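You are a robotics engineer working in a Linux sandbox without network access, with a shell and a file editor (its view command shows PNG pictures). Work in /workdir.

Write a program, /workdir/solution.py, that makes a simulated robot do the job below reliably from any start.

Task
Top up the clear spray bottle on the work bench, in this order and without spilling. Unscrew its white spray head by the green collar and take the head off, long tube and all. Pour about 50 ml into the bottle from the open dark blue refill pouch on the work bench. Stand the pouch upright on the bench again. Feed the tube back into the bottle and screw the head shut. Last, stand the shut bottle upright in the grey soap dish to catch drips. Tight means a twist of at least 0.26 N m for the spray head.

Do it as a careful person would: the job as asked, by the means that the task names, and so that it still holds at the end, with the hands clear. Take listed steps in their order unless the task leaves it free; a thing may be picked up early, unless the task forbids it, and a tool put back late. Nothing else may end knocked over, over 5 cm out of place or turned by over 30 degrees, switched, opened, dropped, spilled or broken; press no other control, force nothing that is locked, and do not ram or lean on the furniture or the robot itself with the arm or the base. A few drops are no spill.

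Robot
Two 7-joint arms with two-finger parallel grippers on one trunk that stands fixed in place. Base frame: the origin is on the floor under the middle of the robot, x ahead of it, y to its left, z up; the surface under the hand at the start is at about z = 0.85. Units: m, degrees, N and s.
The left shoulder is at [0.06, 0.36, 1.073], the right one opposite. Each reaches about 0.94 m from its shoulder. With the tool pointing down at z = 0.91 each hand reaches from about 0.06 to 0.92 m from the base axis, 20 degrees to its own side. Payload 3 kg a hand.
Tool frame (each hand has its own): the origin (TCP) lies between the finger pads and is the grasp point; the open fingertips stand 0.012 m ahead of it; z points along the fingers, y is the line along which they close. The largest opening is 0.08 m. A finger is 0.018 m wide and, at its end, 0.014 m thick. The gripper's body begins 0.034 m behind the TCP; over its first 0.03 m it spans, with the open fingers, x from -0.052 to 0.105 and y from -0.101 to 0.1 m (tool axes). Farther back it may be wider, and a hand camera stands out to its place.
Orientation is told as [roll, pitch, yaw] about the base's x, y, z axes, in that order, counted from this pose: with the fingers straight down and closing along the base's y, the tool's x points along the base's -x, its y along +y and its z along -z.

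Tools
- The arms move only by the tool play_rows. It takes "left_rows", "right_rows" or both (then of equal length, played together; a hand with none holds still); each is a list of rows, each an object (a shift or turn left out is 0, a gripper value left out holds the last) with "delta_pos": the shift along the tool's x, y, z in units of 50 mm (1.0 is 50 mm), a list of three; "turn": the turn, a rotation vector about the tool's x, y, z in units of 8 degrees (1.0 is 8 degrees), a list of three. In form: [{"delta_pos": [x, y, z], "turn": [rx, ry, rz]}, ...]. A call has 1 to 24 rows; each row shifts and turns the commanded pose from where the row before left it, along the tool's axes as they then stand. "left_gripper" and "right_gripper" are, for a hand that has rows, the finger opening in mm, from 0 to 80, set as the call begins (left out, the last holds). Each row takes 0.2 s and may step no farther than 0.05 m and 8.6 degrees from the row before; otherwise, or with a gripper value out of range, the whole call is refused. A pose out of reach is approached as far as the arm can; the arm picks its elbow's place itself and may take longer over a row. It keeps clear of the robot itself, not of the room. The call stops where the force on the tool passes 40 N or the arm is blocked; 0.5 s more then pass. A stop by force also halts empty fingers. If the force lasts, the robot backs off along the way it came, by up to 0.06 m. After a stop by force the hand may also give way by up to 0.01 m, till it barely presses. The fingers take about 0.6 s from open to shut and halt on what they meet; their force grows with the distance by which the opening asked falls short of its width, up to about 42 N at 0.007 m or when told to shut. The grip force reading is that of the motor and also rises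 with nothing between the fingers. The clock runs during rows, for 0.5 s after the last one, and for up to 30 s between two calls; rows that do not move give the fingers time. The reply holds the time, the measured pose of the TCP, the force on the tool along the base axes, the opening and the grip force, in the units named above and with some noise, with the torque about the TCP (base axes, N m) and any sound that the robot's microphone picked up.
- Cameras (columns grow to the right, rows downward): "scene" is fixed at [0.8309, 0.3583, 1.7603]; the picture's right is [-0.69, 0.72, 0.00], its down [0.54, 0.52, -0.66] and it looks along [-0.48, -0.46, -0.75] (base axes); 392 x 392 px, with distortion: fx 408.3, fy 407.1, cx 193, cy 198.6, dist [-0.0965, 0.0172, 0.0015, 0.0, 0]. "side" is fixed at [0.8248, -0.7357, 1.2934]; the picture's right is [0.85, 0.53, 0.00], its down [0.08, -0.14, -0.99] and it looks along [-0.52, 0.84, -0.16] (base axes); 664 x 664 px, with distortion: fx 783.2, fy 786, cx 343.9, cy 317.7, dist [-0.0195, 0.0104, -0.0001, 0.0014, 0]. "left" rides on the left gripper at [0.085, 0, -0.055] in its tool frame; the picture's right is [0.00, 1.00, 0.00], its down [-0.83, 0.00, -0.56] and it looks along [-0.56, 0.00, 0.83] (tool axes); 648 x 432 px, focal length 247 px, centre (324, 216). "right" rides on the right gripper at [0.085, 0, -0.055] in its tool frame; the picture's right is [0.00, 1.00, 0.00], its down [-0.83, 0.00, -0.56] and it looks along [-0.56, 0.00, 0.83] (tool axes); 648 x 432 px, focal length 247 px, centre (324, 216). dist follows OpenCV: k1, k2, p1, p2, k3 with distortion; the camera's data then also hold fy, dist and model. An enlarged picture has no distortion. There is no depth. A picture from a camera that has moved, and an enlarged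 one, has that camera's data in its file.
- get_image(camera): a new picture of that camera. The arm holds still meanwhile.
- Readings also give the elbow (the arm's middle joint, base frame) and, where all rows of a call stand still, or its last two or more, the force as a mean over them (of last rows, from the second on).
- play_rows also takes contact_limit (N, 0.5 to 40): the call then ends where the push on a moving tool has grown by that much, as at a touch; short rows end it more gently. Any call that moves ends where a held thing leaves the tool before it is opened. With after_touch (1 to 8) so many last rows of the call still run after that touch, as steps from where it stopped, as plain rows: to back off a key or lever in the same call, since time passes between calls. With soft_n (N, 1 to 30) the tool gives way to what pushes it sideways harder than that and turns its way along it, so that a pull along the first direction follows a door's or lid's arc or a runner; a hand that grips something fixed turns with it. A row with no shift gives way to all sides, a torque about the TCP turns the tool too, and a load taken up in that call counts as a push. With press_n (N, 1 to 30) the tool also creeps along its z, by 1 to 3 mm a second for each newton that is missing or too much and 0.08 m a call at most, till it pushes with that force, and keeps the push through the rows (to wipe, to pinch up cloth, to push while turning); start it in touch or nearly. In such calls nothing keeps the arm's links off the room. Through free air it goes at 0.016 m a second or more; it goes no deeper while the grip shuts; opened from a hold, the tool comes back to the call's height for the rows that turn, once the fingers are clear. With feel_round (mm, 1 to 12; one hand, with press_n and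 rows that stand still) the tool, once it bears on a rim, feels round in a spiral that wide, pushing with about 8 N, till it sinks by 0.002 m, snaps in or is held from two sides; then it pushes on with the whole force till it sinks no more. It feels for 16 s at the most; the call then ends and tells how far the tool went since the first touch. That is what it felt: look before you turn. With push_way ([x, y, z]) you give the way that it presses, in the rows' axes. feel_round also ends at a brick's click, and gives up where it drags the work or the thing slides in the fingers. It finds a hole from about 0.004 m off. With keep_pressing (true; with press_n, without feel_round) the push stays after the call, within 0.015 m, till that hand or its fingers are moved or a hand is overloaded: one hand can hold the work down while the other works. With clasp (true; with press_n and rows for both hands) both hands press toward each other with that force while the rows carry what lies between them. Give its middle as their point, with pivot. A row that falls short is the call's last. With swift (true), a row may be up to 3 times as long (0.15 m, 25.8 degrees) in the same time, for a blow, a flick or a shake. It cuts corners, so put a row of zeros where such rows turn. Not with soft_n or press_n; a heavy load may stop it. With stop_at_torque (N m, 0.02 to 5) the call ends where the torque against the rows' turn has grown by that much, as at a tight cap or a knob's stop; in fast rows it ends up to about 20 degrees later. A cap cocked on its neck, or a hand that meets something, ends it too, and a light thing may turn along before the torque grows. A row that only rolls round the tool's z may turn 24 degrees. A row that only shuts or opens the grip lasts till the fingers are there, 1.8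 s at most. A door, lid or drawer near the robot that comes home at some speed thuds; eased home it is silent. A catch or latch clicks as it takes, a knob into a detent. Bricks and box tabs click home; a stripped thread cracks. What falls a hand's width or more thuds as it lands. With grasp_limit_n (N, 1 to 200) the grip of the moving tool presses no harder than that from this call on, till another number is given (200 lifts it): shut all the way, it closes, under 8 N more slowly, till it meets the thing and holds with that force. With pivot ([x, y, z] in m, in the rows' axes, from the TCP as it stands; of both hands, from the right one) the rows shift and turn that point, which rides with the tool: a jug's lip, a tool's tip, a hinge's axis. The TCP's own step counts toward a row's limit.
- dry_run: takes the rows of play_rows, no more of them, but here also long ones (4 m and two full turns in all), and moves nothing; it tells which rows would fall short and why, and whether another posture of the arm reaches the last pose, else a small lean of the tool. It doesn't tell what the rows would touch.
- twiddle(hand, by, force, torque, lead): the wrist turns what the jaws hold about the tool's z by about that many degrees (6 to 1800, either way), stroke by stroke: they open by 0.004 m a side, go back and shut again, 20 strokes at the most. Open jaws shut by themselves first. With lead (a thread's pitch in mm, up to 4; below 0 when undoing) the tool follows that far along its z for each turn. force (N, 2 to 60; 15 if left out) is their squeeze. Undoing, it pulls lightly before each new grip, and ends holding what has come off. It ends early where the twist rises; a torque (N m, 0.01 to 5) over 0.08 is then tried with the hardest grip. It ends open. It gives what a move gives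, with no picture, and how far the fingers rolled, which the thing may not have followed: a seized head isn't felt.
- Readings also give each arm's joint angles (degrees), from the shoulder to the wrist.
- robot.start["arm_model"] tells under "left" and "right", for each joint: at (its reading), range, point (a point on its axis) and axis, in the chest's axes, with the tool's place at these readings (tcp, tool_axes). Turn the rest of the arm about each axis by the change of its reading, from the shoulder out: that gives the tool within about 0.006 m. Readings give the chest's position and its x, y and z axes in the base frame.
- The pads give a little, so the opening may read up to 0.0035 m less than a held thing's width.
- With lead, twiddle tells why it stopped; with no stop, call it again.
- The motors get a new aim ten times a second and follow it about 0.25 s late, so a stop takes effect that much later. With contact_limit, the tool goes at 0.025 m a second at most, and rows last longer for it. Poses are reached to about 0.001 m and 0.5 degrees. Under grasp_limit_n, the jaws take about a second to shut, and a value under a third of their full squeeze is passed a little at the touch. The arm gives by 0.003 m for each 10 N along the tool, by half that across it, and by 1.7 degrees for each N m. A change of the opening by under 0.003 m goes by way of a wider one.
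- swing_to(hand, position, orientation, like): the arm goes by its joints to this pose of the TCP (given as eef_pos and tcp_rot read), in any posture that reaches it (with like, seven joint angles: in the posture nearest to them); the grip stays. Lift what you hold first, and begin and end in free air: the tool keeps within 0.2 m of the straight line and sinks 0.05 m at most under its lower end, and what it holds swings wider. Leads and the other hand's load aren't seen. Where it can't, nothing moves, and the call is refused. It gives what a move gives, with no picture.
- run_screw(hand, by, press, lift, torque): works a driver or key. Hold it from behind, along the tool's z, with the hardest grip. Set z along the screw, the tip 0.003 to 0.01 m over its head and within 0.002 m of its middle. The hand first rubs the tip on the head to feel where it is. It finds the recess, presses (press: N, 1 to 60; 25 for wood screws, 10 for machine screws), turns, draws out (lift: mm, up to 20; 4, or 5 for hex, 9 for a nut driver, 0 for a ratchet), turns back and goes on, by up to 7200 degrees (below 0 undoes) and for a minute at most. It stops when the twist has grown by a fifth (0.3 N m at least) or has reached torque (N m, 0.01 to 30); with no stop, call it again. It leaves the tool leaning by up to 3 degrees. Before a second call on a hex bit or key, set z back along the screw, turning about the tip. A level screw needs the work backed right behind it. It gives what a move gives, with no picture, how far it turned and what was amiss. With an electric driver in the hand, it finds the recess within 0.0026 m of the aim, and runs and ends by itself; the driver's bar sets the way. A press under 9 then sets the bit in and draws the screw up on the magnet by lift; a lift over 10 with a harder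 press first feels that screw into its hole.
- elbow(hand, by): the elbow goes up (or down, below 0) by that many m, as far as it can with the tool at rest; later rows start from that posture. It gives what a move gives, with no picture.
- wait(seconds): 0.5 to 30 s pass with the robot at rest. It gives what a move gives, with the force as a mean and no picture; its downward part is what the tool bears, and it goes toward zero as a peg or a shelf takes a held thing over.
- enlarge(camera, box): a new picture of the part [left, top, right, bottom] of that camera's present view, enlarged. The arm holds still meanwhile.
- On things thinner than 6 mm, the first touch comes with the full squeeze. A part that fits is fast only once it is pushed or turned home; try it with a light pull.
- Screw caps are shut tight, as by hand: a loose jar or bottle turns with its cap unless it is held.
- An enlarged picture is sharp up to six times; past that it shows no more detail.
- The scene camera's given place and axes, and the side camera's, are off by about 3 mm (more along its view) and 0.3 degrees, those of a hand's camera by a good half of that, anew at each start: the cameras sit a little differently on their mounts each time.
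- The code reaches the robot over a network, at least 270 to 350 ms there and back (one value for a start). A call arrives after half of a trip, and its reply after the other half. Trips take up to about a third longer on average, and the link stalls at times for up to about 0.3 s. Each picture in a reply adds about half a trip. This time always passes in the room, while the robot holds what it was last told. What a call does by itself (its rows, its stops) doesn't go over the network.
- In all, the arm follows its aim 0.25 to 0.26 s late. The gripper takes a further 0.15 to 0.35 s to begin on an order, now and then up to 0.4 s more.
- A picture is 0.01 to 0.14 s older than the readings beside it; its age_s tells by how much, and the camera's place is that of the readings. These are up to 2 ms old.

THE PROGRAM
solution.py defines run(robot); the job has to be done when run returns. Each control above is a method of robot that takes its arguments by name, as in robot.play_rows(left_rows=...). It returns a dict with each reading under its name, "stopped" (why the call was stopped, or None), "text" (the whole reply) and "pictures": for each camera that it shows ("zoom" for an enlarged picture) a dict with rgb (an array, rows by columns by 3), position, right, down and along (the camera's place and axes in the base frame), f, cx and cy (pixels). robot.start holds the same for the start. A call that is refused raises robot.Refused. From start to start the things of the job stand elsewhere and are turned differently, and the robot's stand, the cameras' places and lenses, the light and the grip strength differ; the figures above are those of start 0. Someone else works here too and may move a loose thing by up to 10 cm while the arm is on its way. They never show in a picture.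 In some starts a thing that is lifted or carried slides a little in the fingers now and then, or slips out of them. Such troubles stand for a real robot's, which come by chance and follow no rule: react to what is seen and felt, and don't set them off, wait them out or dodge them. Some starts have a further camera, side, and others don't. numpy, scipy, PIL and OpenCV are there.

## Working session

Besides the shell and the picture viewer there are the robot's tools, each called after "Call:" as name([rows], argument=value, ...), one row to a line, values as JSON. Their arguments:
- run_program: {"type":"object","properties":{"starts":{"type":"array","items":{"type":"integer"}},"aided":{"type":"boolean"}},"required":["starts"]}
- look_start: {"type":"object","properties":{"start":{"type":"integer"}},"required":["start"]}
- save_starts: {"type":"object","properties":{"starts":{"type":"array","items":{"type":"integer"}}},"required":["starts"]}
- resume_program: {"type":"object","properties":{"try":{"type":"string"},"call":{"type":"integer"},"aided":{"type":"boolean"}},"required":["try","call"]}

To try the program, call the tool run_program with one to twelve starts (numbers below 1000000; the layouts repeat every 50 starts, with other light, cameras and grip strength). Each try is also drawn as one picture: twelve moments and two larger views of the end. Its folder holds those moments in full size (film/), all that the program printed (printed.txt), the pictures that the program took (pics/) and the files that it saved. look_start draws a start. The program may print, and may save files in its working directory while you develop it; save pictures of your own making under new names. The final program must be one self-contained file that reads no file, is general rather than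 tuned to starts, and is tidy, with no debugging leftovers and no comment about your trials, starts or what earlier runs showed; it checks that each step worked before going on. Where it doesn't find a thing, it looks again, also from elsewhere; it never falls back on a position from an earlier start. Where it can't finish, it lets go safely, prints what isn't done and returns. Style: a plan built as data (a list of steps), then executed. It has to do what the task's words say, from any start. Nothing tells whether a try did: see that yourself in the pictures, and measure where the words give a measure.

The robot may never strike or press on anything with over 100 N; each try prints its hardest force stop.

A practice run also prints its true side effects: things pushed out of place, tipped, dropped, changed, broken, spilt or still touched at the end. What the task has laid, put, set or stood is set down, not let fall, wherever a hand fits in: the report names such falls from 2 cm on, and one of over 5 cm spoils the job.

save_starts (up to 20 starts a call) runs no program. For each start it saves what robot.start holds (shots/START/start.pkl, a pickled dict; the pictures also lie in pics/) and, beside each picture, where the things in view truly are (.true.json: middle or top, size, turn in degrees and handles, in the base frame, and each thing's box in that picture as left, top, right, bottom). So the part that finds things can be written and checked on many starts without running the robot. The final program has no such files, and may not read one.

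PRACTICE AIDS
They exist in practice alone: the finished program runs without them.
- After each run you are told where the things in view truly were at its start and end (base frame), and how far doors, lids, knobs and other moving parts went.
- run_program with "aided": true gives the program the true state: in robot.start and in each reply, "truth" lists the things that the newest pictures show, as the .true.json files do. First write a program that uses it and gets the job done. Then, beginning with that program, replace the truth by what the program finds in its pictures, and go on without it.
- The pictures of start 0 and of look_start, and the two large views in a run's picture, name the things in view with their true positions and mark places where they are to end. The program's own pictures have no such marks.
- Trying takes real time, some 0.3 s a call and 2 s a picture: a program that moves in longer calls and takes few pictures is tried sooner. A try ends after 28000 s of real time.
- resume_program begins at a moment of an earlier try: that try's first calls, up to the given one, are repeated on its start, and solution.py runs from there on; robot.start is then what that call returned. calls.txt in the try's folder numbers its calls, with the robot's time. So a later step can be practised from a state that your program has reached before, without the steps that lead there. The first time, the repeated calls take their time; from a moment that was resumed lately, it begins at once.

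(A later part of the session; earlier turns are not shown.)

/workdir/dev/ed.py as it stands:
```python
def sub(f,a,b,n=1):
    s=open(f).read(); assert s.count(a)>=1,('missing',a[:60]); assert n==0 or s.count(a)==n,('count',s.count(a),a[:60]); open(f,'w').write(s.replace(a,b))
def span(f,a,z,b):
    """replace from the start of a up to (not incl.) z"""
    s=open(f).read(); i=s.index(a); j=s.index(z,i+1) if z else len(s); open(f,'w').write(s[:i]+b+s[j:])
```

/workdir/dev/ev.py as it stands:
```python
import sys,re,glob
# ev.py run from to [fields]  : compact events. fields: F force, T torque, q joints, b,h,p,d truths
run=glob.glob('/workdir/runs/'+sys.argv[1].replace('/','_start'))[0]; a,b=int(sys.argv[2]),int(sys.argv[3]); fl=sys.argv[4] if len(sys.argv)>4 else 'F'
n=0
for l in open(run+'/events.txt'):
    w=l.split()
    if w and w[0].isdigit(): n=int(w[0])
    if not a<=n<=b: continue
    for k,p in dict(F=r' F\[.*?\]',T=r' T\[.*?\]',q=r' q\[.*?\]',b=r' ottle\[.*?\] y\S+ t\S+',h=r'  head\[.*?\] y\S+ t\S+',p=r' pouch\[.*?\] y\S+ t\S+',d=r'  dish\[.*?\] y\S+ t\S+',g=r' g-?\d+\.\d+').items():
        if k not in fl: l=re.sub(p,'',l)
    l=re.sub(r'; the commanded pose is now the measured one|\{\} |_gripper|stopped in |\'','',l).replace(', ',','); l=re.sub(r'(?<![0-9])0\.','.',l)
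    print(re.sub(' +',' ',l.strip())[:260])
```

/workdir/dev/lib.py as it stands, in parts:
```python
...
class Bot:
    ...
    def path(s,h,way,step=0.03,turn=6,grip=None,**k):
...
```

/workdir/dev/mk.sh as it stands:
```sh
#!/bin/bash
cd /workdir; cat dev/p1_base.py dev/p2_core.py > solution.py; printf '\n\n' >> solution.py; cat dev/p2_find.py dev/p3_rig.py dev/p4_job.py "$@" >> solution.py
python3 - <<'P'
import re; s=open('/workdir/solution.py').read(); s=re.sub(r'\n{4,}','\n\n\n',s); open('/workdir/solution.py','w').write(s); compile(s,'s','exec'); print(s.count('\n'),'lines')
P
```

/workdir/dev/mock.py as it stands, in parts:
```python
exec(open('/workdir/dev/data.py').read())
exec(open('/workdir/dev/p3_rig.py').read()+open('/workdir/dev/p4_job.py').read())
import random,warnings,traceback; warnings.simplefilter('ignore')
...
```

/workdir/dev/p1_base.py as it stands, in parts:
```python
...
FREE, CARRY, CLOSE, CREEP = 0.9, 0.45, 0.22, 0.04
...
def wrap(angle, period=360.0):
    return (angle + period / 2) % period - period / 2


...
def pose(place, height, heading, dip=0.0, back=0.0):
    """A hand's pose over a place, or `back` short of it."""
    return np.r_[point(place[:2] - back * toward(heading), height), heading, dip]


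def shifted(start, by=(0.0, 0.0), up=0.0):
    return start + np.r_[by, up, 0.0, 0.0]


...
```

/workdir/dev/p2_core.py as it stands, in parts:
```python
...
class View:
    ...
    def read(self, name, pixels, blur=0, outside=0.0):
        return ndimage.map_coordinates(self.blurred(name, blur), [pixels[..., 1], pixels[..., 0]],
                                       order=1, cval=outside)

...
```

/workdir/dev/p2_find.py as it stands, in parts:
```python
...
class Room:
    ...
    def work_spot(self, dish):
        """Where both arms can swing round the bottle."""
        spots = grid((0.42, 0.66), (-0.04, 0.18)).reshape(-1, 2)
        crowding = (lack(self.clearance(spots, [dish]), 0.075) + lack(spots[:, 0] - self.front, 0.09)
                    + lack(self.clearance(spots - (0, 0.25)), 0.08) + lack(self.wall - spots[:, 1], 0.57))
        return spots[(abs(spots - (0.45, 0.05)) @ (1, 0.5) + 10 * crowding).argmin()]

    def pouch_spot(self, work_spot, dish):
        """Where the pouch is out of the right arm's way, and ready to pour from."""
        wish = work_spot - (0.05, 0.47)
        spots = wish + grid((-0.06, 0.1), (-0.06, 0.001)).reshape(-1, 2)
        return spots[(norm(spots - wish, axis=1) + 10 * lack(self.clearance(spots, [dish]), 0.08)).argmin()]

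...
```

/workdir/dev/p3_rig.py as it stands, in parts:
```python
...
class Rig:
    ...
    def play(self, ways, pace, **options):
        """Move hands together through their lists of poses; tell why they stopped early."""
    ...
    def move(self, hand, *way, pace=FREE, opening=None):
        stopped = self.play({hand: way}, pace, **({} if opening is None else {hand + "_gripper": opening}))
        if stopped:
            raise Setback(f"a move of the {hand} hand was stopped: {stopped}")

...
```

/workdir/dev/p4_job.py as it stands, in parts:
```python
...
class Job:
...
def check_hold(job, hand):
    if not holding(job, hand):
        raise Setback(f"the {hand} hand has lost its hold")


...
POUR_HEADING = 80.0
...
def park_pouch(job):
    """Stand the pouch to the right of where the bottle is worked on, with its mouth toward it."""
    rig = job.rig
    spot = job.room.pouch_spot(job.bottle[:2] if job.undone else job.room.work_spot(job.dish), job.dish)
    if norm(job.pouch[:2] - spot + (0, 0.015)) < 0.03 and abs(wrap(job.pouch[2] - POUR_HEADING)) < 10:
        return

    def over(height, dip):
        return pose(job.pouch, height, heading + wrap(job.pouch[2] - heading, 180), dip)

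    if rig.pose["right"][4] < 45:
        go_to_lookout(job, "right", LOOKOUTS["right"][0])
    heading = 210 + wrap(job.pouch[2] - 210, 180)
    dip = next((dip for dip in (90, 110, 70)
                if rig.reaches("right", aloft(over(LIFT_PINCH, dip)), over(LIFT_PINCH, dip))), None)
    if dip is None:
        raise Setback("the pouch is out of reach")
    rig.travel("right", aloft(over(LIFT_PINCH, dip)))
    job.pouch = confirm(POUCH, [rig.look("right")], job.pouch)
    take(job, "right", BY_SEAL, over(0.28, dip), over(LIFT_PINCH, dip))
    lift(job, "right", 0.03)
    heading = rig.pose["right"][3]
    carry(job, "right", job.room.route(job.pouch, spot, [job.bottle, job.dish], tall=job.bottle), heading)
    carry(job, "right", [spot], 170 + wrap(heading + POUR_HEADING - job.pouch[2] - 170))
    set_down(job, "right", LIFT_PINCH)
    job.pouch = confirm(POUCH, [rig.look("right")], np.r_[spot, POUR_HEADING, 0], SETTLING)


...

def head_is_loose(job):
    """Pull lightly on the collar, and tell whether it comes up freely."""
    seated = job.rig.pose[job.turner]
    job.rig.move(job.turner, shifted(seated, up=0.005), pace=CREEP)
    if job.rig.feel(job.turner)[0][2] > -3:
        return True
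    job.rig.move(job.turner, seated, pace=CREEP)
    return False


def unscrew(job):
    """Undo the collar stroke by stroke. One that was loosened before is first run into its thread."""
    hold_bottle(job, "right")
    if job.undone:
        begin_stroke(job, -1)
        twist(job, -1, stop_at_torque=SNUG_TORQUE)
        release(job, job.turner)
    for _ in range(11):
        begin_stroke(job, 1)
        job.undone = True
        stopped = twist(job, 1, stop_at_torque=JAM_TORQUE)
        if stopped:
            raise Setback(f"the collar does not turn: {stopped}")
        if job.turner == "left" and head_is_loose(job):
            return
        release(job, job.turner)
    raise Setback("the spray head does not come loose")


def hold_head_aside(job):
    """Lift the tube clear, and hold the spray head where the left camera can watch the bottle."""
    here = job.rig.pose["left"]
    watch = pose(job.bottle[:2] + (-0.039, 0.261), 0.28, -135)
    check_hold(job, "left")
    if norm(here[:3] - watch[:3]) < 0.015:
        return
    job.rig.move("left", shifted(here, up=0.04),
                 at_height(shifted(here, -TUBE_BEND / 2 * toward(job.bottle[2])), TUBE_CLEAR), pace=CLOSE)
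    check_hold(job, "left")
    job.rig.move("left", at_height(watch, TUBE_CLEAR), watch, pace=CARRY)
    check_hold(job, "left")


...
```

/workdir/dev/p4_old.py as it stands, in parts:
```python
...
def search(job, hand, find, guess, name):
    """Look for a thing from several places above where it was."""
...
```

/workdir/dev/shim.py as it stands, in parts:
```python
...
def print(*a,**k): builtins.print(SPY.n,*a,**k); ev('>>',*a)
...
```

View /workdir/runs/025_start24/film.png

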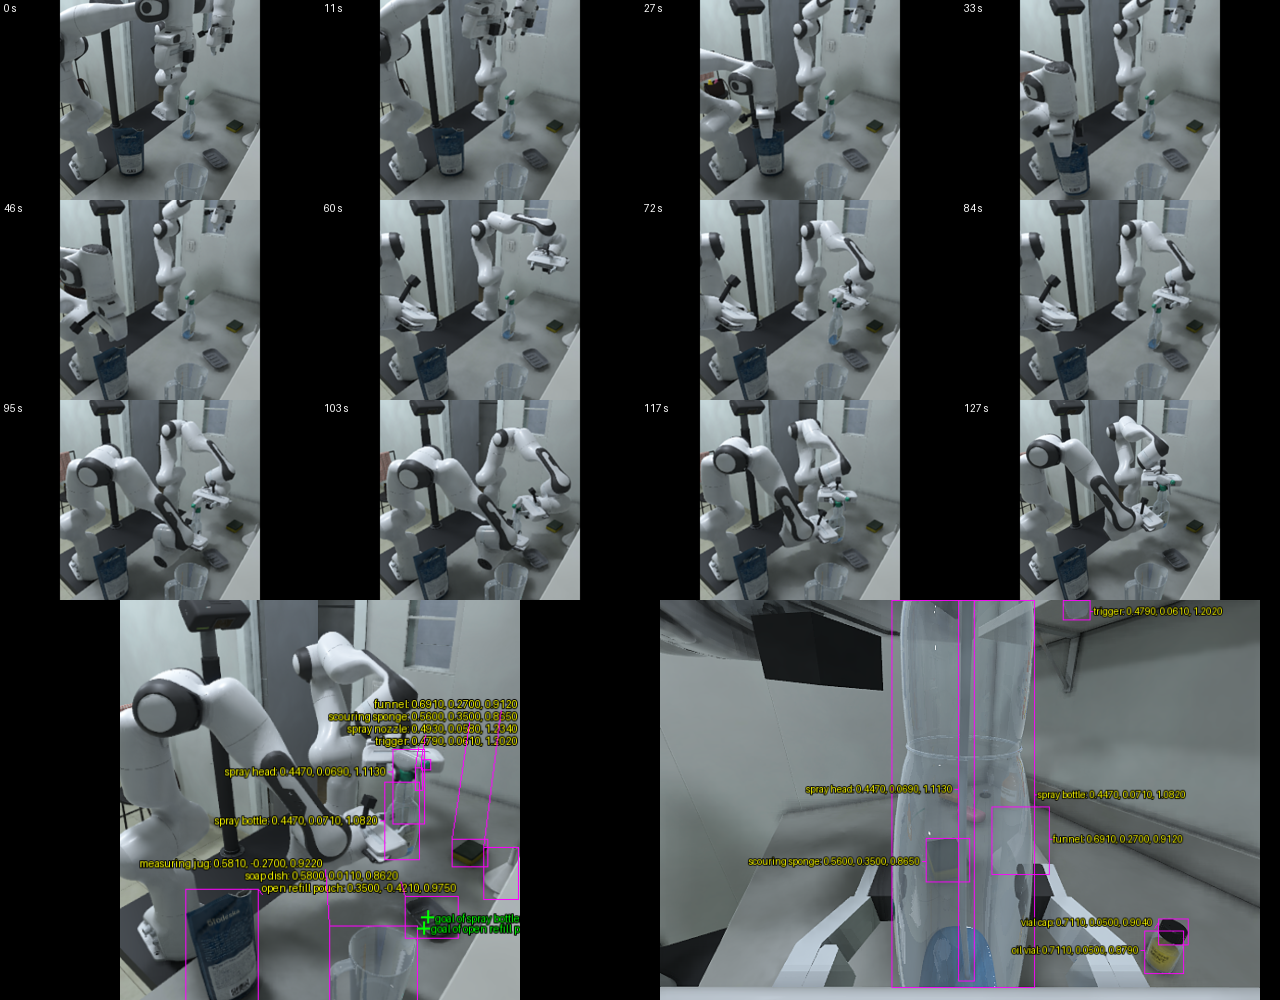

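```bash
cd /workdir; python3 - <<'E'
import glob,re,numpy as np
for d in sorted(glob.glob('runs/02[045]_*')):
    L=open(d+'/events.txt').read().split('\n'); on=False; out=[]; n=0
    for i,l in enumerate(L):
        if l.startswith('=='): on='unscrew' in l
        if on and "'stop_at_torque': 0.8" in l: n+=1
        if on and ' wait ' in l:
            f=lambda s:eval(re.search(r'F(\[.*?\])',s).group(1))[2]
            out.append(f"{n}:{f(L[i-2]):.0f}>{f(l):.1f}")
    print(d[5:],*out, '| elbow', sum("'hand'" in l for l in L), 'leant', sum('leant' in l for l in L))
E
python3 dev/slides.py '025*' | cut -c1-500; grep -h "'hand'" runs/025*/events.txt | cut -c1-200 | head -20
```

```text
020_start0 0:7>-8.3 0:1>-4.7 0:3>-0.8 | elbow 0 leant 0
020_start1 0:3>-9.7 0:2>-5.1 0:0>-0.2 | elbow 0 leant 0
020_start12 0:6>-7.6 0:4>-6.8 0:1>-0.2 | elbow 0 leant 0
020_start16 0:3>-7.9 0:8>-5.3 0:0>-0.9 | elbow 0 leant 0
020_start18 0:5>-6.2 0:7>-8.8 0:-1>-0.2 | elbow 0 leant 0
020_start2 0:5>-4.0 0:4>-4.0 0:0>-0.1 | elbow 0 leant 0
020_start20 0:2>-7.8 0:8>-8.1 0:3>-0.4 | elbow 0 leant 0
020_start23 0:7>-5.7 0:5>-7.5 0:0>-0.2 | elbow 0 leant 0
020_start25 0:4>-7.6 0:2>-8.5 0:6>-0.6 | elbow 0 leant 0
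020_start37 0:6>-9.5 0:5>-8.2 0:2>-0.0 | elbow 0 leant 0
024_start10 1:-2>-9.0 4:2>-12.3 5:3>0.0 | elbow 0 leant 0
024_start11 1:7>-8.4 4:1>-8.9 5:-1>-0.3 | elbow 0 leant 0
024_start12 1:6>-6.1 4:4>-6.4 5:-0>-0.4 | elbow 0 leant 0
024_start13 1:-0>-11.6 4:6>-4.1 5:4>-0.0 | elbow 0 leant 0
024_start14 1:4>-6.8 4:4>-6.4 5:0>-0.4 | elbow 0 leant 0
024_start15 1:5>-6.1 4:4>-5.8 5:1>-0.2 | elbow 0 leant 0
024_start18 1:3>-8.3 4:3>-5.0 5:1>-0.9 | elbow 0 leant 0
024_start3 1:4>-8.4 4:3>-6.9 5:0>-0.2 | elbow 0 leant 0
024_start4 1:6>-3.8 4:5>-8.0 5:1>-0.5 | elbow 0 leant 0
024_start6 1:4>-7.7 4:2>-8.5 5:0>-0.3 | elbow 0 leant 0
024_start8 1:6>-6.5 4:5>-4.5 5:2>-0.9 | elbow 0 leant 0
024_start9 1:4>-7.8 4:6>-6.9 5:-0>-0.2 | elbow 0 leant 4
025_start17 1:-0>-11.0 4:10>-5.8 5:1>-0.2 | elbow 1 leant 0
025_start19 1:3>-8.2 4:2>-7.3 5:0>-0.3 | elbow 1 leant 0
025_start21 1:7>-11.0 4:1>-4.5 5:1>0.5 | elbow 2 leant 0
025_start22 1:3>-5.7 4:8>-4.1 5:-0>-0.7 | elbow 2 leant 0
025_start24 1:6>-1.9 | elbow 0 leant 0
025_start26 1:4>-9.9 4:5>-4.1 5:-0>-0.4 | elbow 1 leant 0
025_start27 1:4>-4.2 4:4>-7.1 5:1>-0.2 | elbow 2 leant 0
025_start28 1:3>-8.3 4:2>-11.4 5:0>-0.2 | elbow 1 leant 0
025_start29 1:6>-7.8 4:4>-7.5 5:0>-0.4 | elbow 1 leant 0
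025_start30 1:3>-9.7 4:6>-5.1 5:1>-0.2 | elbow 0 leant 0
025_start31 1:4>-4.6 4:1>-7.5 5:1>-0.0 | elbow 1 leant 0
025_start9 1:4>-9.1 4:4>-6.8 5:-0>-0.2 | elbow 3 leant 0
025_start17: 
025_start19: 
025_start21: 30R:pouch slid 12 t0; 47L:head slid 11 t5; 51:ottle MOVED [ 1. 23. -2.] 0deg; 51:head MOVED [ 1. 25. -2.] 0deg; 
025_start22: 125R:pouch slid 13 t0; 
025_start24: 
025_start26: 
025_start27: 
025_start28: 
025_start29: 
025_start30: 159R:pouch slid 18 t0; 
025_start31: 
/025_start9: 112R:ottle slid 5 t0; 125R:pouch slid 20 t0; 343L:head slid 12 t0; 
252 557.6 {'hand': 'right', 'by': 0.06370000000000009} R [0.5054, -0.0035, 1.0807] F[0.0, 0.2, -0.1] T[-0.01, -0.07, -0.01] w0.0801 g0.0 q[4, 28, 15, 102, 67, 107, 49]   | ottle[0.449, 0.049, 0.969] y
248 542.0 {'hand': 'right', 'by': 0.059700000000000086} R [0.5099, -0.0108, 1.0815] F[-0.4, -0.1, -0.1] T[0.04, 0.0, 0.01] w0.0801 g0.0 q[-4, 30, 24, 101, 63, 105, 51]   | ottle[0.453, 0.043, 0.97] y-
252 579.7 {'hand': 'right', 'by': 0.07900000000000018} R [0.5098, 0.0269, 1.0804] F[-0.7, 0.5, -0.6] T[0.03, -0.04, 0.0] w0.08 g0.0 q[9, 30, 12, 99, 70, 106, 51]   | ottle[0.454, 0.081, 0.969] y-96.0 
329 721.2 {'hand': 'left', 'by': 0.05620000000000003} L [0.5172, 0.1317, 1.0807] F[0.9, -0.3, -0.3] T[0.02, 0.0, -0.03] w0.08 g0.0 q[6, 28, -2, 100, 60, 124, 42]   | ottle[0.454, 0.081, 0.969] y-91.0 
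253 562.7 {'hand': 'right', 'by': 0.06740000000000013} R [0.5071, -0.0056, 1.0811] F[0.6, 0.1, 0.2] T[0.0, 0.0, 0.0] w0.0799 g0.0 q[-12, 32, 35, 102, 60, 100, 52]   | ottle[0.45, 0.05, 0.969] y-93.0 t
333 706.6 {'hand': 'left', 'by': 0.05360000000000009} L [0.5072, 0.1026, 1.0785] F[0.4, -0.3, 0.3] T[-0.03, -0.01, 0.03] w0.08 g0.1 q[3, 27, 5, 102, 60, 119, 44]   | ottle[0.448, 0.05, 0.969] y-89.0 t
237 528.5 {'hand': 'right', 'by': 0.06620000000000004} R [0.5063, -0.0003, 1.0816] F[0.0, -0.6, 0.5] T[-0.04, 0.0, -0.01] w0.0799 g0.0 q[-12, 32, 34, 102, 61, 100, 52]   | ottle[0.45, 0.055, 0.969] y-
246 554.0 {'hand': 'right', 'by': 0.06350000000000011} R [0.5047, -0.0059, 1.081] F[0.0, 0.4, -0.2] T[0.0, -0.01, 0.0] w0.0803 g0.0 q[8, 27, 10, 102, 68, 108, 49]   | ottle[0.448, 0.048, 0.969] y-94.0
325 701.8 {'hand': 'left', 'by': 0.05230000000000001} L [0.5089, 0.1036, 1.0788] F[-0.1, 0.0, 0.4] T[0.01, -0.03, -0.01] w0.08 g0.1 q[-1, 28, 10, 101, 59, 118, 45]   | ottle[0.448, 0.049, 0.969] y-89.
234 522.8 {'hand': 'right', 'by': 0.06440000000000001} R [0.4982, 0.0143, 1.0808] F[-0.1, -0.2, 0.8] T[0.0, 0.01, 0.01] w0.08 g0.0 q[8, 27, 12, 102, 69, 106, 49]   | ottle[0.441, 0.067, 0.969] y-95.0 
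238 540.8 {'hand': 'right', 'by': 0.06570000000000009} R [0.5047, -0.0051, 1.0813] F[-0.6, -0.1, -0.3] T[0.03, 0.02, 0.01] w0.0799 g0.1 q[1, 28, 19, 102, 66, 106, 50]   | ottle[0.447, 0.049, 0.969] y-
253 569.3 {'hand': 'right', 'by': 0.056600000000000206} R [0.5024, -0.0016, 1.0815] F[-0.1, -0.5, -0.8] T[0.0, -0.02, -0.02] w0.08 g0.1 q[2, 28, 18, 103, 66, 106, 49]   | ottle[0.445, 0.051, 0.969] y-
90 195.4 {'hand': 'left', 'by': 0.0607000000000002} L [0.5056, 0.1869, 1.0808] F[0.3, -1.3, 0.5] T[0.03, 0.01, 0.02] w0.0793 g0.0 q[18, 26, -23, 104, 61, 130, 36]   | ottle[0.45, 0.129, 0.969] y-84.0 
259 571.0 {'hand': 'right', 'by': 0.09890000000000021} R [0.5086, 0.0799, 1.0813] F[0.3, 0.4, -0.4] T[0.03, -0.01, 0.01] w0.0802 g0.2 q[-136, -36, 155, 92, 87, 117, 51]   | ottle[0.452, 0.134, 0.969] 
270 598.6 {'hand': 'right', 'by': 0.08500000000000019} R [0.5023, 0.0733, 1.0812] F[1.0, 0.2, 0.1] T[0.01, -0.04, 0.0] w0.0481 g0.1 q[-139, -30, 159, 100, 87, 110, 49]   | ottle[0.453, 0.133, 0.969] y
```

```bash
cd /workdir; python3 dev/ev.py 025/9 339 362 Fb | grep -v dry | cut -c1-200; for s in 9 22 30; do grep -B3 -A1 "Setback: the pouch has slid" runs/025_start$s/events.txt | sed -E 's/ (F|T|q)\[[^]]*\]//g; s/(ottle|head|dish)\[[^]]*\] y\S+ t\S+//g' | cut -c1-200; done
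```

```text
339 716.0 {left: 48} L [.4488,.1343,1.0786] F[-.2,.6,.0] w.0481 | ottle[.451,.133,.969] y-89.0 t0
340 718.2 {left: 0,grasp_limit_n: 200} L [.4487,.1345,1.0785] F[.6,-.4,.4] w.0322 | ottle[.45,.133,.969] y-89.0 t0
341 720.2 L [.4492,.1338,1.1188] F[.3,.3,-.7] w.0322 | ottle[.451,.132,1.009] y-89.0 t0
SEE nozzle 74 .68 -30 1
343 723.4 L [.5092,.0056,1.1189] F[-.1,.2,-2.1] w.0323 | ottle[.51,.004,.996] y-87.0 t0
SEE nozzle 75 .0 -66 -5
>> Setback: the bottle has slid in the fingers.
345 725.6 L [.5092,.0056,1.139] F[-.1,-.3,-.6] w.0323 | ottle[.51,.003,1.017] y-87.0 t0
346 728.2 L [.4502,.1295,1.1393] F[-.5,-.6,-.7] w.0323 | ottle[.451,.128,1.017] y-87.0 t0
347 733.2 {contact_limit: 2.5} L [.45,.13,1.101] F[-.5,-.2,-1.7] w.0323 | ottle[.451,.128,.979] y-87.0 t0
348 735.7 {contact_limit: 2.5} L [.4501,.1298,1.0916] F[-.1,.7,-.5] w.0323 STOP row 8 (left hand): the force on the tool changed by as much as was asked; the commanded pose now lies on the rows line,a
349 737.3 {left: 48,grasp_limit_n: 200} L [.45,.1298,1.0916] F[.8,-.4,-.5] w.0484 | ottle[.45,.125,.969] y-90.0 t0
350 739.3 L [.4099,.1989,1.0917] F[-.6,-.5,.0] w.0484 | ottle[.45,.125,.969] y-90.0 t0
351 742.9 {left: 80} L [.3888,.2718,1.3193] F[.4,-.3,-.2] w.0801 | ottle[.45,.125,.969] y-90.0 t0
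352 746.5 {left: 80} L [.3583,.3796,1.42] F[.1,.0,.8] w.0801 | ottle[.45,.125,.969] y-90.0 t0
354 748.7 {right: 80} R [.3603,-.3589,1.4202] F[.1,.1,.8] w.0798 | ottle[.45,.125,.969] y-90.0 t0
356 751.6 {left: 80} L [.358,.1398,1.4202] F[-.2,.1,.6] w.0801 | ottle[.45,.125,.969] y-90.0 t0
358 754.5 {right: 80} R [.3599,-.1399,1.4201] F[-.1,-.3,.0] w.0798 | ottle[.45,.125,.969] y-90.0 t0
SEE head [76,77,78,79] [.4504,.1258,267.1219,.0] .52 err [.4,.8] -1
SEE bottle [76,77,78,79] [.4561,.126,266.0965,.0] .26 err [6.1,1.0] -4
SEE pouch [76,77,78,79] [.3933,-.3374,79.8757,.0] .54 err [1.3,-.4] 1
SEE dish [76,77,78,79] [.5105,.008,86.67,.0] .7 err [.5,-1.0] 1
== survey 359
360 762.2 {left: 80} L [.3591,.3811,1.42] F[.5,.4,.8] w.0801 | ottle[.45,.125,.969] y-90.0 t0
362 764.9 {right: 80} R [.3609,-.3607,1.4195] F[-.7,.5,.2] w.0798 | ottle[.45,.125,.969] y-90.0 t0
124 278.1 {'right_gripper': 0, 'grasp_limit_n': 200} R [0.3811, -0.3822, 1.0816] w0.0016 g47.3   |    pouch[0.39, -0.341, 0.976] y78.0 t0  
125 280.1 {} R [0.3811, -0.3819, 1.1219] w0.0016 g47.6   |    pouch[0.389, -0.344, 0.994] y78.0 t0  
SEE seat 21 [-3.7, -7.8, -0.0] 0.3
>> Setback: the pouch has slid in the fingers.
127 282.3 {} R [0.3812, -0.3818, 1.122] w0.0016 g47.1   |    pouch[0.389, -0.344, 0.994] y78.0 t0  
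124 284.0 {'right_gripper': 0, 'grasp_limit_n': 200} R [0.3906, -0.4624, 1.0818] w0.0019 g48.5   |    pouch[0.398, -0.421, 0.976] y80.0 t0  
125 286.0 {} R [0.3908, -0.4626, 1.122] w0.0018 g47.9   |    pouch[0.398, -0.424, 1.001] y80.0 t0  
SEE seat 21 [-8.9, -0.0, -0.6] 0.89
>> Setback: the pouch has slid in the fingers.
127 288.1 {} R [0.3908, -0.4625, 1.1219] w0.0018 g47.7   |    pouch[0.398, -0.424, 1.001] y80.0 t0  
137 wait L R
SEE level 31 71.0
SEE seat 32 [8.1, -0.8, -3.1] 0.77
>> Setback: the pouch has slid in the fingers.
140 315.9 {} R [0.4158, -0.0744, 1.1882] w0.0014 g41.3   |    pouch[0.411, -0.101, 1.078] y80.0 t35  
```

```bash
cd /workdir; python3 dev/t_elbow.py '025*'; python3 dev/ev.py 025/9 195 335 q | grep -o -E "^(== .*|[0-9]+ )|R \[[^]]*\] w[.0-9]* q\[[^]]*\]|hand: [a-z]*" | tr '\n' ' ' | sed -E 's/ ([0-9]+)  /\n\1 /g' | grep -E "R \[|==" | sed -E 's/w[.0-9]* //' | cut -c1-110; python3 dev/ev.py 025/30 152 166 Fp | cut -c1-160
```

```text
199 R [.4487,.1221,1.2001] q[-70,-63,70,86,68,107,116]
203 R [.4443,.0996,1.1943] q[-61,-64,66,103,76,99,110]
206 207  == stand_pouch 207
208 R [.4264,-.0054,1.1786] q[-43,-62,56,142,104,90,86]
209 R [.4054,-.1618,1.1363] q[-48,-52,44,163,108,109,59]
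210 R [.3837,-.3844,1.1218] q[-75,-20,30,151,69,121,37]
211 R [.3826,-.3851,1.0945] q[-75,-16,30,152,67,118,34]
212 R [.3835,-.3845,1.0821] q[-74,-14,31,152,66,116,32]
213 R [.3835,-.3846,1.0821] q[-74,-13,31,152,66,116,32]
214 R [.3695,-.4633,1.0816] q[-78,-4,25,143,56,118,31] == park_pouch 215 == regain_head 215 == feed_tube 215
218 R [.4905,.0659,1.1089] q[-95,-34,109,112,100,112,53]
220 R [.4105,.0652,1.1081] q[-23,-46,71,147,151,48,62]
222 223  == seat_collar 223
224 R [.4105,.0653,1.1091] q[-23,-46,71,147,151,48,62]
226 R [.4908,.0659,1.1084] q[-97,-31,112,112,98,110,53]
228 R [.4506,.0556,1.0816] q[-59,-11,89,140,120,79,40]
229 R [.4513,.0567,.959] q[-89,-34,119,139,134,99,35]
230 R [.451,.1168,.9593] q[-87,-36,124,133,139,93,38]
231 R [.4511,.1167,.9595] q[-87,-36,124,133,139,93,38]
232 233  == screw_shut 233
234 R [.453,.1166,.9596] q[-90,-38,123,131,135,97,39]
239 R [.4451,.1166,.9604] q[-116,-16,163,138,164,66,11]
243 244  R [.454,.1158,.9599] q[-105,-30,139,129,126,90,34]
249 R [.4518,.1155,.9599] q[-103,-28,139,132,131,86,32]
250 R [.4517,.1154,.9599] q[-103,-28,139,132,131,86,32]
251 R [.4535,.0539,1.0814] q[-99,-1,130,138,114,72,37]
257 258  R [.5089,.0797,1.0813] q[-123,-41,136,92,97,126,52]
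259 hand: right R [.5086,.0799,1.0813] q[-136,-36,155,92,87,117,51]
261 R [.4496,.1341,1.0807] q[-117,-35,140,100,96,116,50]
262 R [.4497,.1343,1.081] q[-117,-35,140,100,96,116,50]
263 R [.4507,.1348,1.08] q[-89,-4,136,134,156,50,18]
266 R [.4507,.1344,1.0798] q[-88,-4,136,134,156,50,18]
267 R [.417,.0621,1.0808] q[-89,13,133,147,152,48,9]
268 269  R [.5021,.0735,1.0814] q[-117,-38,130,100,100,123,50]
270 hand: right R [.5023,.0733,1.0812] q[-139,-30,159,100,87,110,49]
272 R [.4523,.1341,1.0812] q[-117,-31,142,105,97,110,50]
273 R [.4524,.1337,1.0812] q[-117,-31,142,105,97,110,50]
274 R [.4525,.1343,1.0804] q[-87,-4,135,133,157,50,19]
277 R [.4523,.1346,1.0805] q[-87,-4,135,133,157,50,18]
278 R [.419,.0619,1.0804] q[-93,12,138,147,153,49,10]
281 282  R [.4519,.0543,1.08] q[-94,-1,125,139,115,71,37]
283 R [.452,.0566,.9599] q[-102,-25,132,138,127,91,30]
285 R [.4513,.1175,.9609] q[-100,-28,136,132,133,86,32]
286 R [.4512,.1178,.961] q[-100,-28,136,132,133,86,32]
287 R [.4443,.1182,.9609] q[-116,-16,163,138,164,66,12]
291 292  R [.4483,.1169,.9614] q[-100,-22,141,136,143,77,27]
295 R [.4489,.1167,.9621] q[-101,-23,141,135,142,77,28]
298 R [.4487,.1164,.9618] q[-101,-23,141,135,141,78,28]
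301 R [.4488,.1166,.9614] q[-101,-23,141,135,140,78,28]
304 R [.4492,.1164,.9612] q[-101,-24,141,135,140,79,28]
309 R [.451,.1161,.9609] q[-103,-27,139,132,132,85,31]
310 R [.45,.117,.9611] q[-103,-27,139,132,132,85,31]
311 R [.4499,.0535,1.0797] q[-97,0,128,139,115,70,36] == survey 311
312 314  R [.3615,-.3605,1.4208] q[-102,41,144,86,-21,133,36]
316 318  R [.3597,-.1396,1.4196] q[-94,20,143,80,-5,123,49] == into_dish 319
320 R [.3806,-.2925,1.4194] q[-101,40,148,91,-23,122,41]
152 353.2 {right: 80} R [.5008,-.1992,1.42] F[-.3,1.1,.5] w.0798 | pouch[.404,-.397,.975] y80.0 t0
SEE bottle [34,35,36] [.4371,.0522,280.9991,.0] .37 err [.1,3.2] 10
SEE pouch [34,35,36] [.4038,-.3962,80.3285,.0] .4 err [-.2,.8] 0
SEE dish [34,35,36] [.6615,.0112,170.6398,.0] .69 err [-.5,.2] 0
== hold_head_aside 153
== park_pouch 153
154 dry every row is in reach
155 362.6 R [.4027,-.3957,1.1595] F[-.8,-.6,-1.0] w.0798 | pouch[.404,-.397,.975] y80.0 t0
SEE pouch [37] [.4039,-.3954,79.8853,.0] .44 err [-.1,1.6] 0
157 366.3 {right: 34} R [.4041,-.3954,1.0843] F[-.5,-.2,.0] w.0345 | pouch[.404,-.397,.975] y80.0 t0
158 368.2 {right: 0,grasp_limit_n: 200} R [.4041,-.3955,1.0844] F[-.6,1.3,1.0] w.0015 | pouch[.404,-.397,.975] y80.0 t0
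159 370.1 R [.404,-.3958,1.1152] F[-.4,.3,-1.9] w.0015 | pouch[.403,-.397,.988] y80.0 t0
160 371.9 R [.386,-.4184,1.1155] F[-.1,-.3,-1.1] w.0015 | pouch[.385,-.42,.989] y80.0 t0
161 373.4 R [.3869,-.4178,1.1149] F[.3,-.2,-.6] w.0015 | pouch[.386,-.419,.988] y80.0 t0
162 376.1 {contact_limit: 2.5} R [.3867,-.4179,1.1024] F[-.4,-.6,-.7] w.0015 STOP row 9 (right hand): the force on the tool changed by as much as was asked; the
163 377.8 {right: 34,grasp_limit_n: 200} R [.3867,-.4179,1.1024] F[.7,.2,-.2] w.0335 | pouch[.386,-.419,.975] y80.0 t0
164 379.9 R [.3872,-.4183,1.1836] F[-.1,-.1,.8] w.0335 | pouch[.386,-.419,.975] y80.0 t0
SEE pouch [38] [.3862,-.4194,80.3847,.0] .46 err [.2,-.4] 0
== sight_neck 165
166 384.6 R [.4384,-.1872,1.2211] F[-.4,.0,.4] w.0335 | pouch[.386,-.419,.975] y80.0 t0
```

View /workdir/tmp/elbow.png

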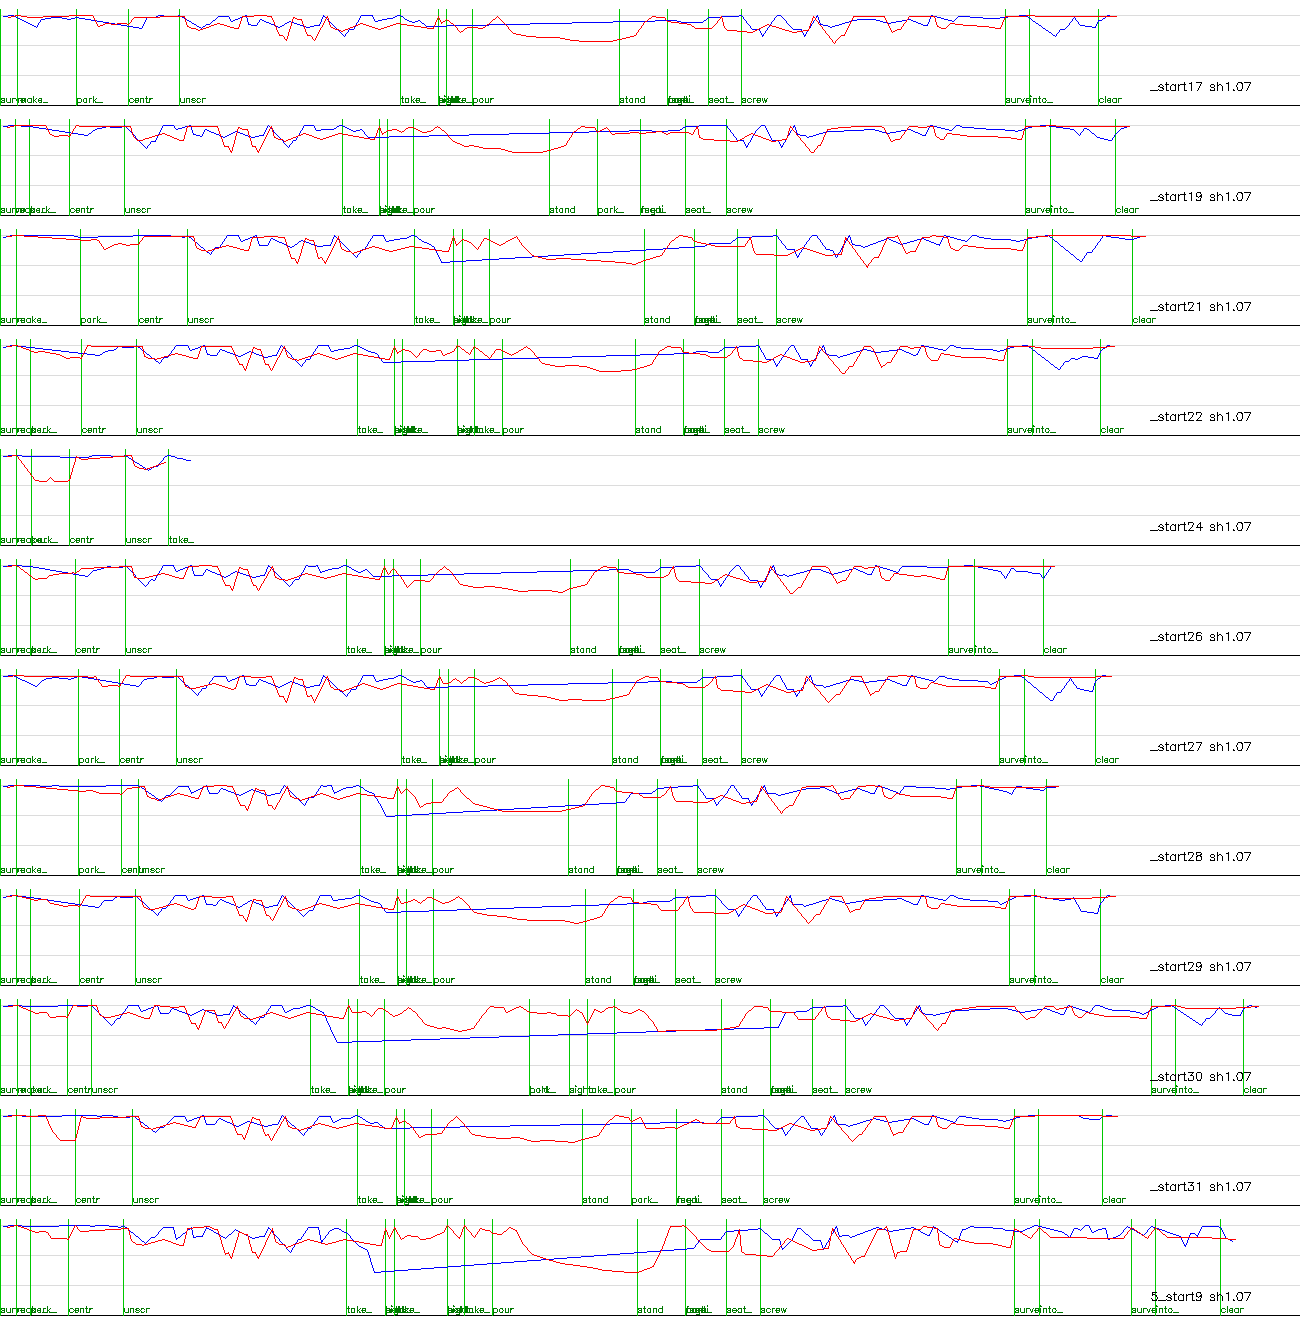

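```bash
cd /workdir; python3 - <<'E'
import sys; sys.path.insert(0,'dev')
from ed import *
F,R,J='dev/p2_find.py','dev/p3_rig.py','dev/p4_job.py'
span(J,"def head_is_loose(job):","def unscrew(job):",'''def head_comes_up(job):
    """Pull lightly on the collar: lift it off the neck if it is free, and ease off if it is not."""
    seated = job.rig.pose["left"]
    held_back = job.rig.play({"left": [shifted(seated, up=0.03)]}, CREEP, contact_limit=10)
    check_hold(job, "left")
    if held_back:
        job.rig.move("left", seated, pace=CREEP)
    return not held_back


''')
sub(J,"head_is_loose(job)","head_comes_up(job)")
sub(J,'''job.rig.move("left", shifted(here, up=0.04),''','''job.rig.move("left", shifted(here, up=0.015),''')
span(J,'''    spot = job.room.pouch_spot(''','''    def over(height, dip):''','''    work_spot = job.bottle[:2] if job.undone else job.room.work_spot(job.dish)
    spot = job.room.pouch_spot(work_spot, job.dish)
    ahead, aside = job.pouch[:2] - work_spot
    if -0.13 < ahead < 0.07 and -0.56 < aside < -0.445 and abs(wrap(job.pouch[2] - POUR_HEADING)) < 10:
        return

''')
E
grep -n "def park_pouch" -A32 dev/p4_job.py; for s in 19 31; do grep -E "SEE (pouch|neck)|== park" runs/025_start$s/events.txt | cut -c1-90 | awk 'NR<9 || /park|pouch/' | head -14; done; grep -h -m3 "STOP.*changed by as much" runs/025_start19/events.txt | sed -E 's/.*STOP//; s/\|.*//' | head -1
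```

```text
217:def park_pouch(job):
218-    """Stand the pouch to the right of where the bottle is worked on, with its mouth toward it."""
219-    rig = job.rig
220-    work_spot = job.bottle[:2] if job.undone else job.room.work_spot(job.dish)
221-    spot = job.room.pouch_spot(work_spot, job.dish)
222-    ahead, aside = job.pouch[:2] - work_spot
223-    if -0.13 < ahead < 0.07 and -0.56 < aside < -0.445 and abs(wrap(job.pouch[2] - POUR_HEADING)) < 10:
224-        return
225-
226-    def over(height, dip):
227-        return pose(job.pouch, height, heading + wrap(job.pouch[2] - heading, 180), dip)
228-
229-    if rig.pose["right"][4] < 45:
230-        go_to_lookout(job, "right", LOOKOUTS["right"][0])
231-    heading = 210 + wrap(job.pouch[2] - 210, 180)
232-    dip = next((dip for dip in (90, 110, 70)
233-                if rig.reaches("right", aloft(over(LIFT_PINCH, dip)), over(LIFT_PINCH, dip))), None)
234-    if dip is None:
235-        raise Setback("the pouch is out of reach")
236-    rig.travel("right", aloft(over(LIFT_PINCH, dip)))
237-    job.pouch = confirm(POUCH, [rig.look("right")], job.pouch)
238-    take(job, "right", BY_SEAL, over(0.28, dip), over(LIFT_PINCH, dip))
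239-    lift(job, "right", 0.03)
240-    heading = rig.pose["right"][3]
241-    carry(job, "right", job.room.route(job.pouch, spot, [job.bottle, job.dish], tall=job.bottle), heading)
242-    carry(job, "right", [spot], 170 + wrap(heading + POUR_HEADING - job.pouch[2] - 170))
243-    set_down(job, "right", LIFT_PINCH)
244-    job.pouch = confirm(POUCH, [rig.look("right")], np.r_[spot, POUR_HEADING, 0], SETTLING)
245-
246-
247-def centre_bottle(job):
248-    """Bring the bottle between the hands."""
249-    job.rig.travel("right", pose(job.pouch, 0.4, INWARD["right"], 25))
SEE pouch [0, 1, 2, 3] [0.5153, -0.1905, 39.3985, 0.0] 0.54  err [0.3, -0.5] 0
== park_pouch 9
SEE pouch [4] [0.5157, -0.1882, 38.5603, 0.0] 0.62  err [0.7, 1.8] 0
SEE pouch [5] [0.4027, -0.4212, 84.6588, 0.0] 0.5  err [2.7, 1.8] 5
== park_pouch 113
SEE neck [17, 18] [0.4538, 0.0456, 739.8257, 0.0] 0.23  err [-0.2, 0.6] 105
SEE pouch [19] [0.3971, -0.4211, 77.2029, 0.0] 0.47  err [-2.9, 1.9] -3
SEE pouch [20] [0.3998, -0.4213, 80.6965, 0.0] 0.5  err [-0.2, 1.7] 1
SEE pouch [19, 20] [0.3994, -0.4216, 80.7355, 0.0] 0.5  err [-0.6, 1.4] 1
SEE pouch [46] [0.4002, -0.4057, 80.4375, 0.0] 0.45  err [-0.8, 1.3] -1
== park_pouch 188
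SEE pouch [47] [0.4031, -0.4059, 84.2998, 0.0] 0.51  err [2.1, 1.1] 3
SEE pouch [48] [0.4056, -0.4251, 84.2502, 0.0] 0.51  err [2.6, 0.9] 4
SEE pouch [59, 60, 61, 62] [0.4034, -0.4269, 80.4817, 0.0] 0.4  err [0.4, -0.9] 0
SEE pouch [0, 1, 2, 3] [0.396, -0.0795, -0.4188, 0.0] 0.49  err [-1.0, -0.5] 2
== park_pouch 9
SEE pouch [4] [0.3974, -0.0788, -1.6202, 0.0] 0.58  err [0.4, 0.2] 0
SEE pouch [5] [0.3726, -0.4296, 84.7123, 0.0] 0.55  err [2.6, -0.6] 5
== park_pouch 113
SEE neck [17, 18] [0.444, 0.0506, 739.8917, 0.0] 0.2  err [1.0, -0.4] 111
SEE pouch [19] [0.3675, -0.4275, 76.0927, 0.0] 0.48  err [-2.5, 1.5] -4
SEE pouch [20] [0.372, -0.4258, 80.8073, 0.0] 0.51  err [2.0, 3.2] 1
SEE pouch [19, 20] [0.3712, -0.4273, 80.9016, 0.0] 0.47  err [1.2, 1.7] 1
SEE pouch [49] [0.3758, -0.4198, 82.1195, 0.0] 0.47  err [2.8, 3.2] 1
== park_pouch 193
SEE pouch [50] [0.3734, -0.4229, 81.0098, 0.0] 0.5  err [0.4, 0.1] 0
SEE pouch [51] [0.379, -0.4393, 86.5161, 0.0] 0.5  err [5.0, -1.3] 7
SEE pouch [62, 63, 64, 65] [0.3742, -0.4378, 80.3305, 0.0] 0.51  err [0.2, 0.2] 0
 stopped in row 6 (right hand): the force on the tool changed by as much as was asked; the commanded pose now lies on the row's line, as far along as the tool got  
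```

```bash
cd /workdir; dev/mk.sh dev/shim.py; rm -rf runs/01[0-9]_*/film runs/00*
```

```text
1428 lines
```

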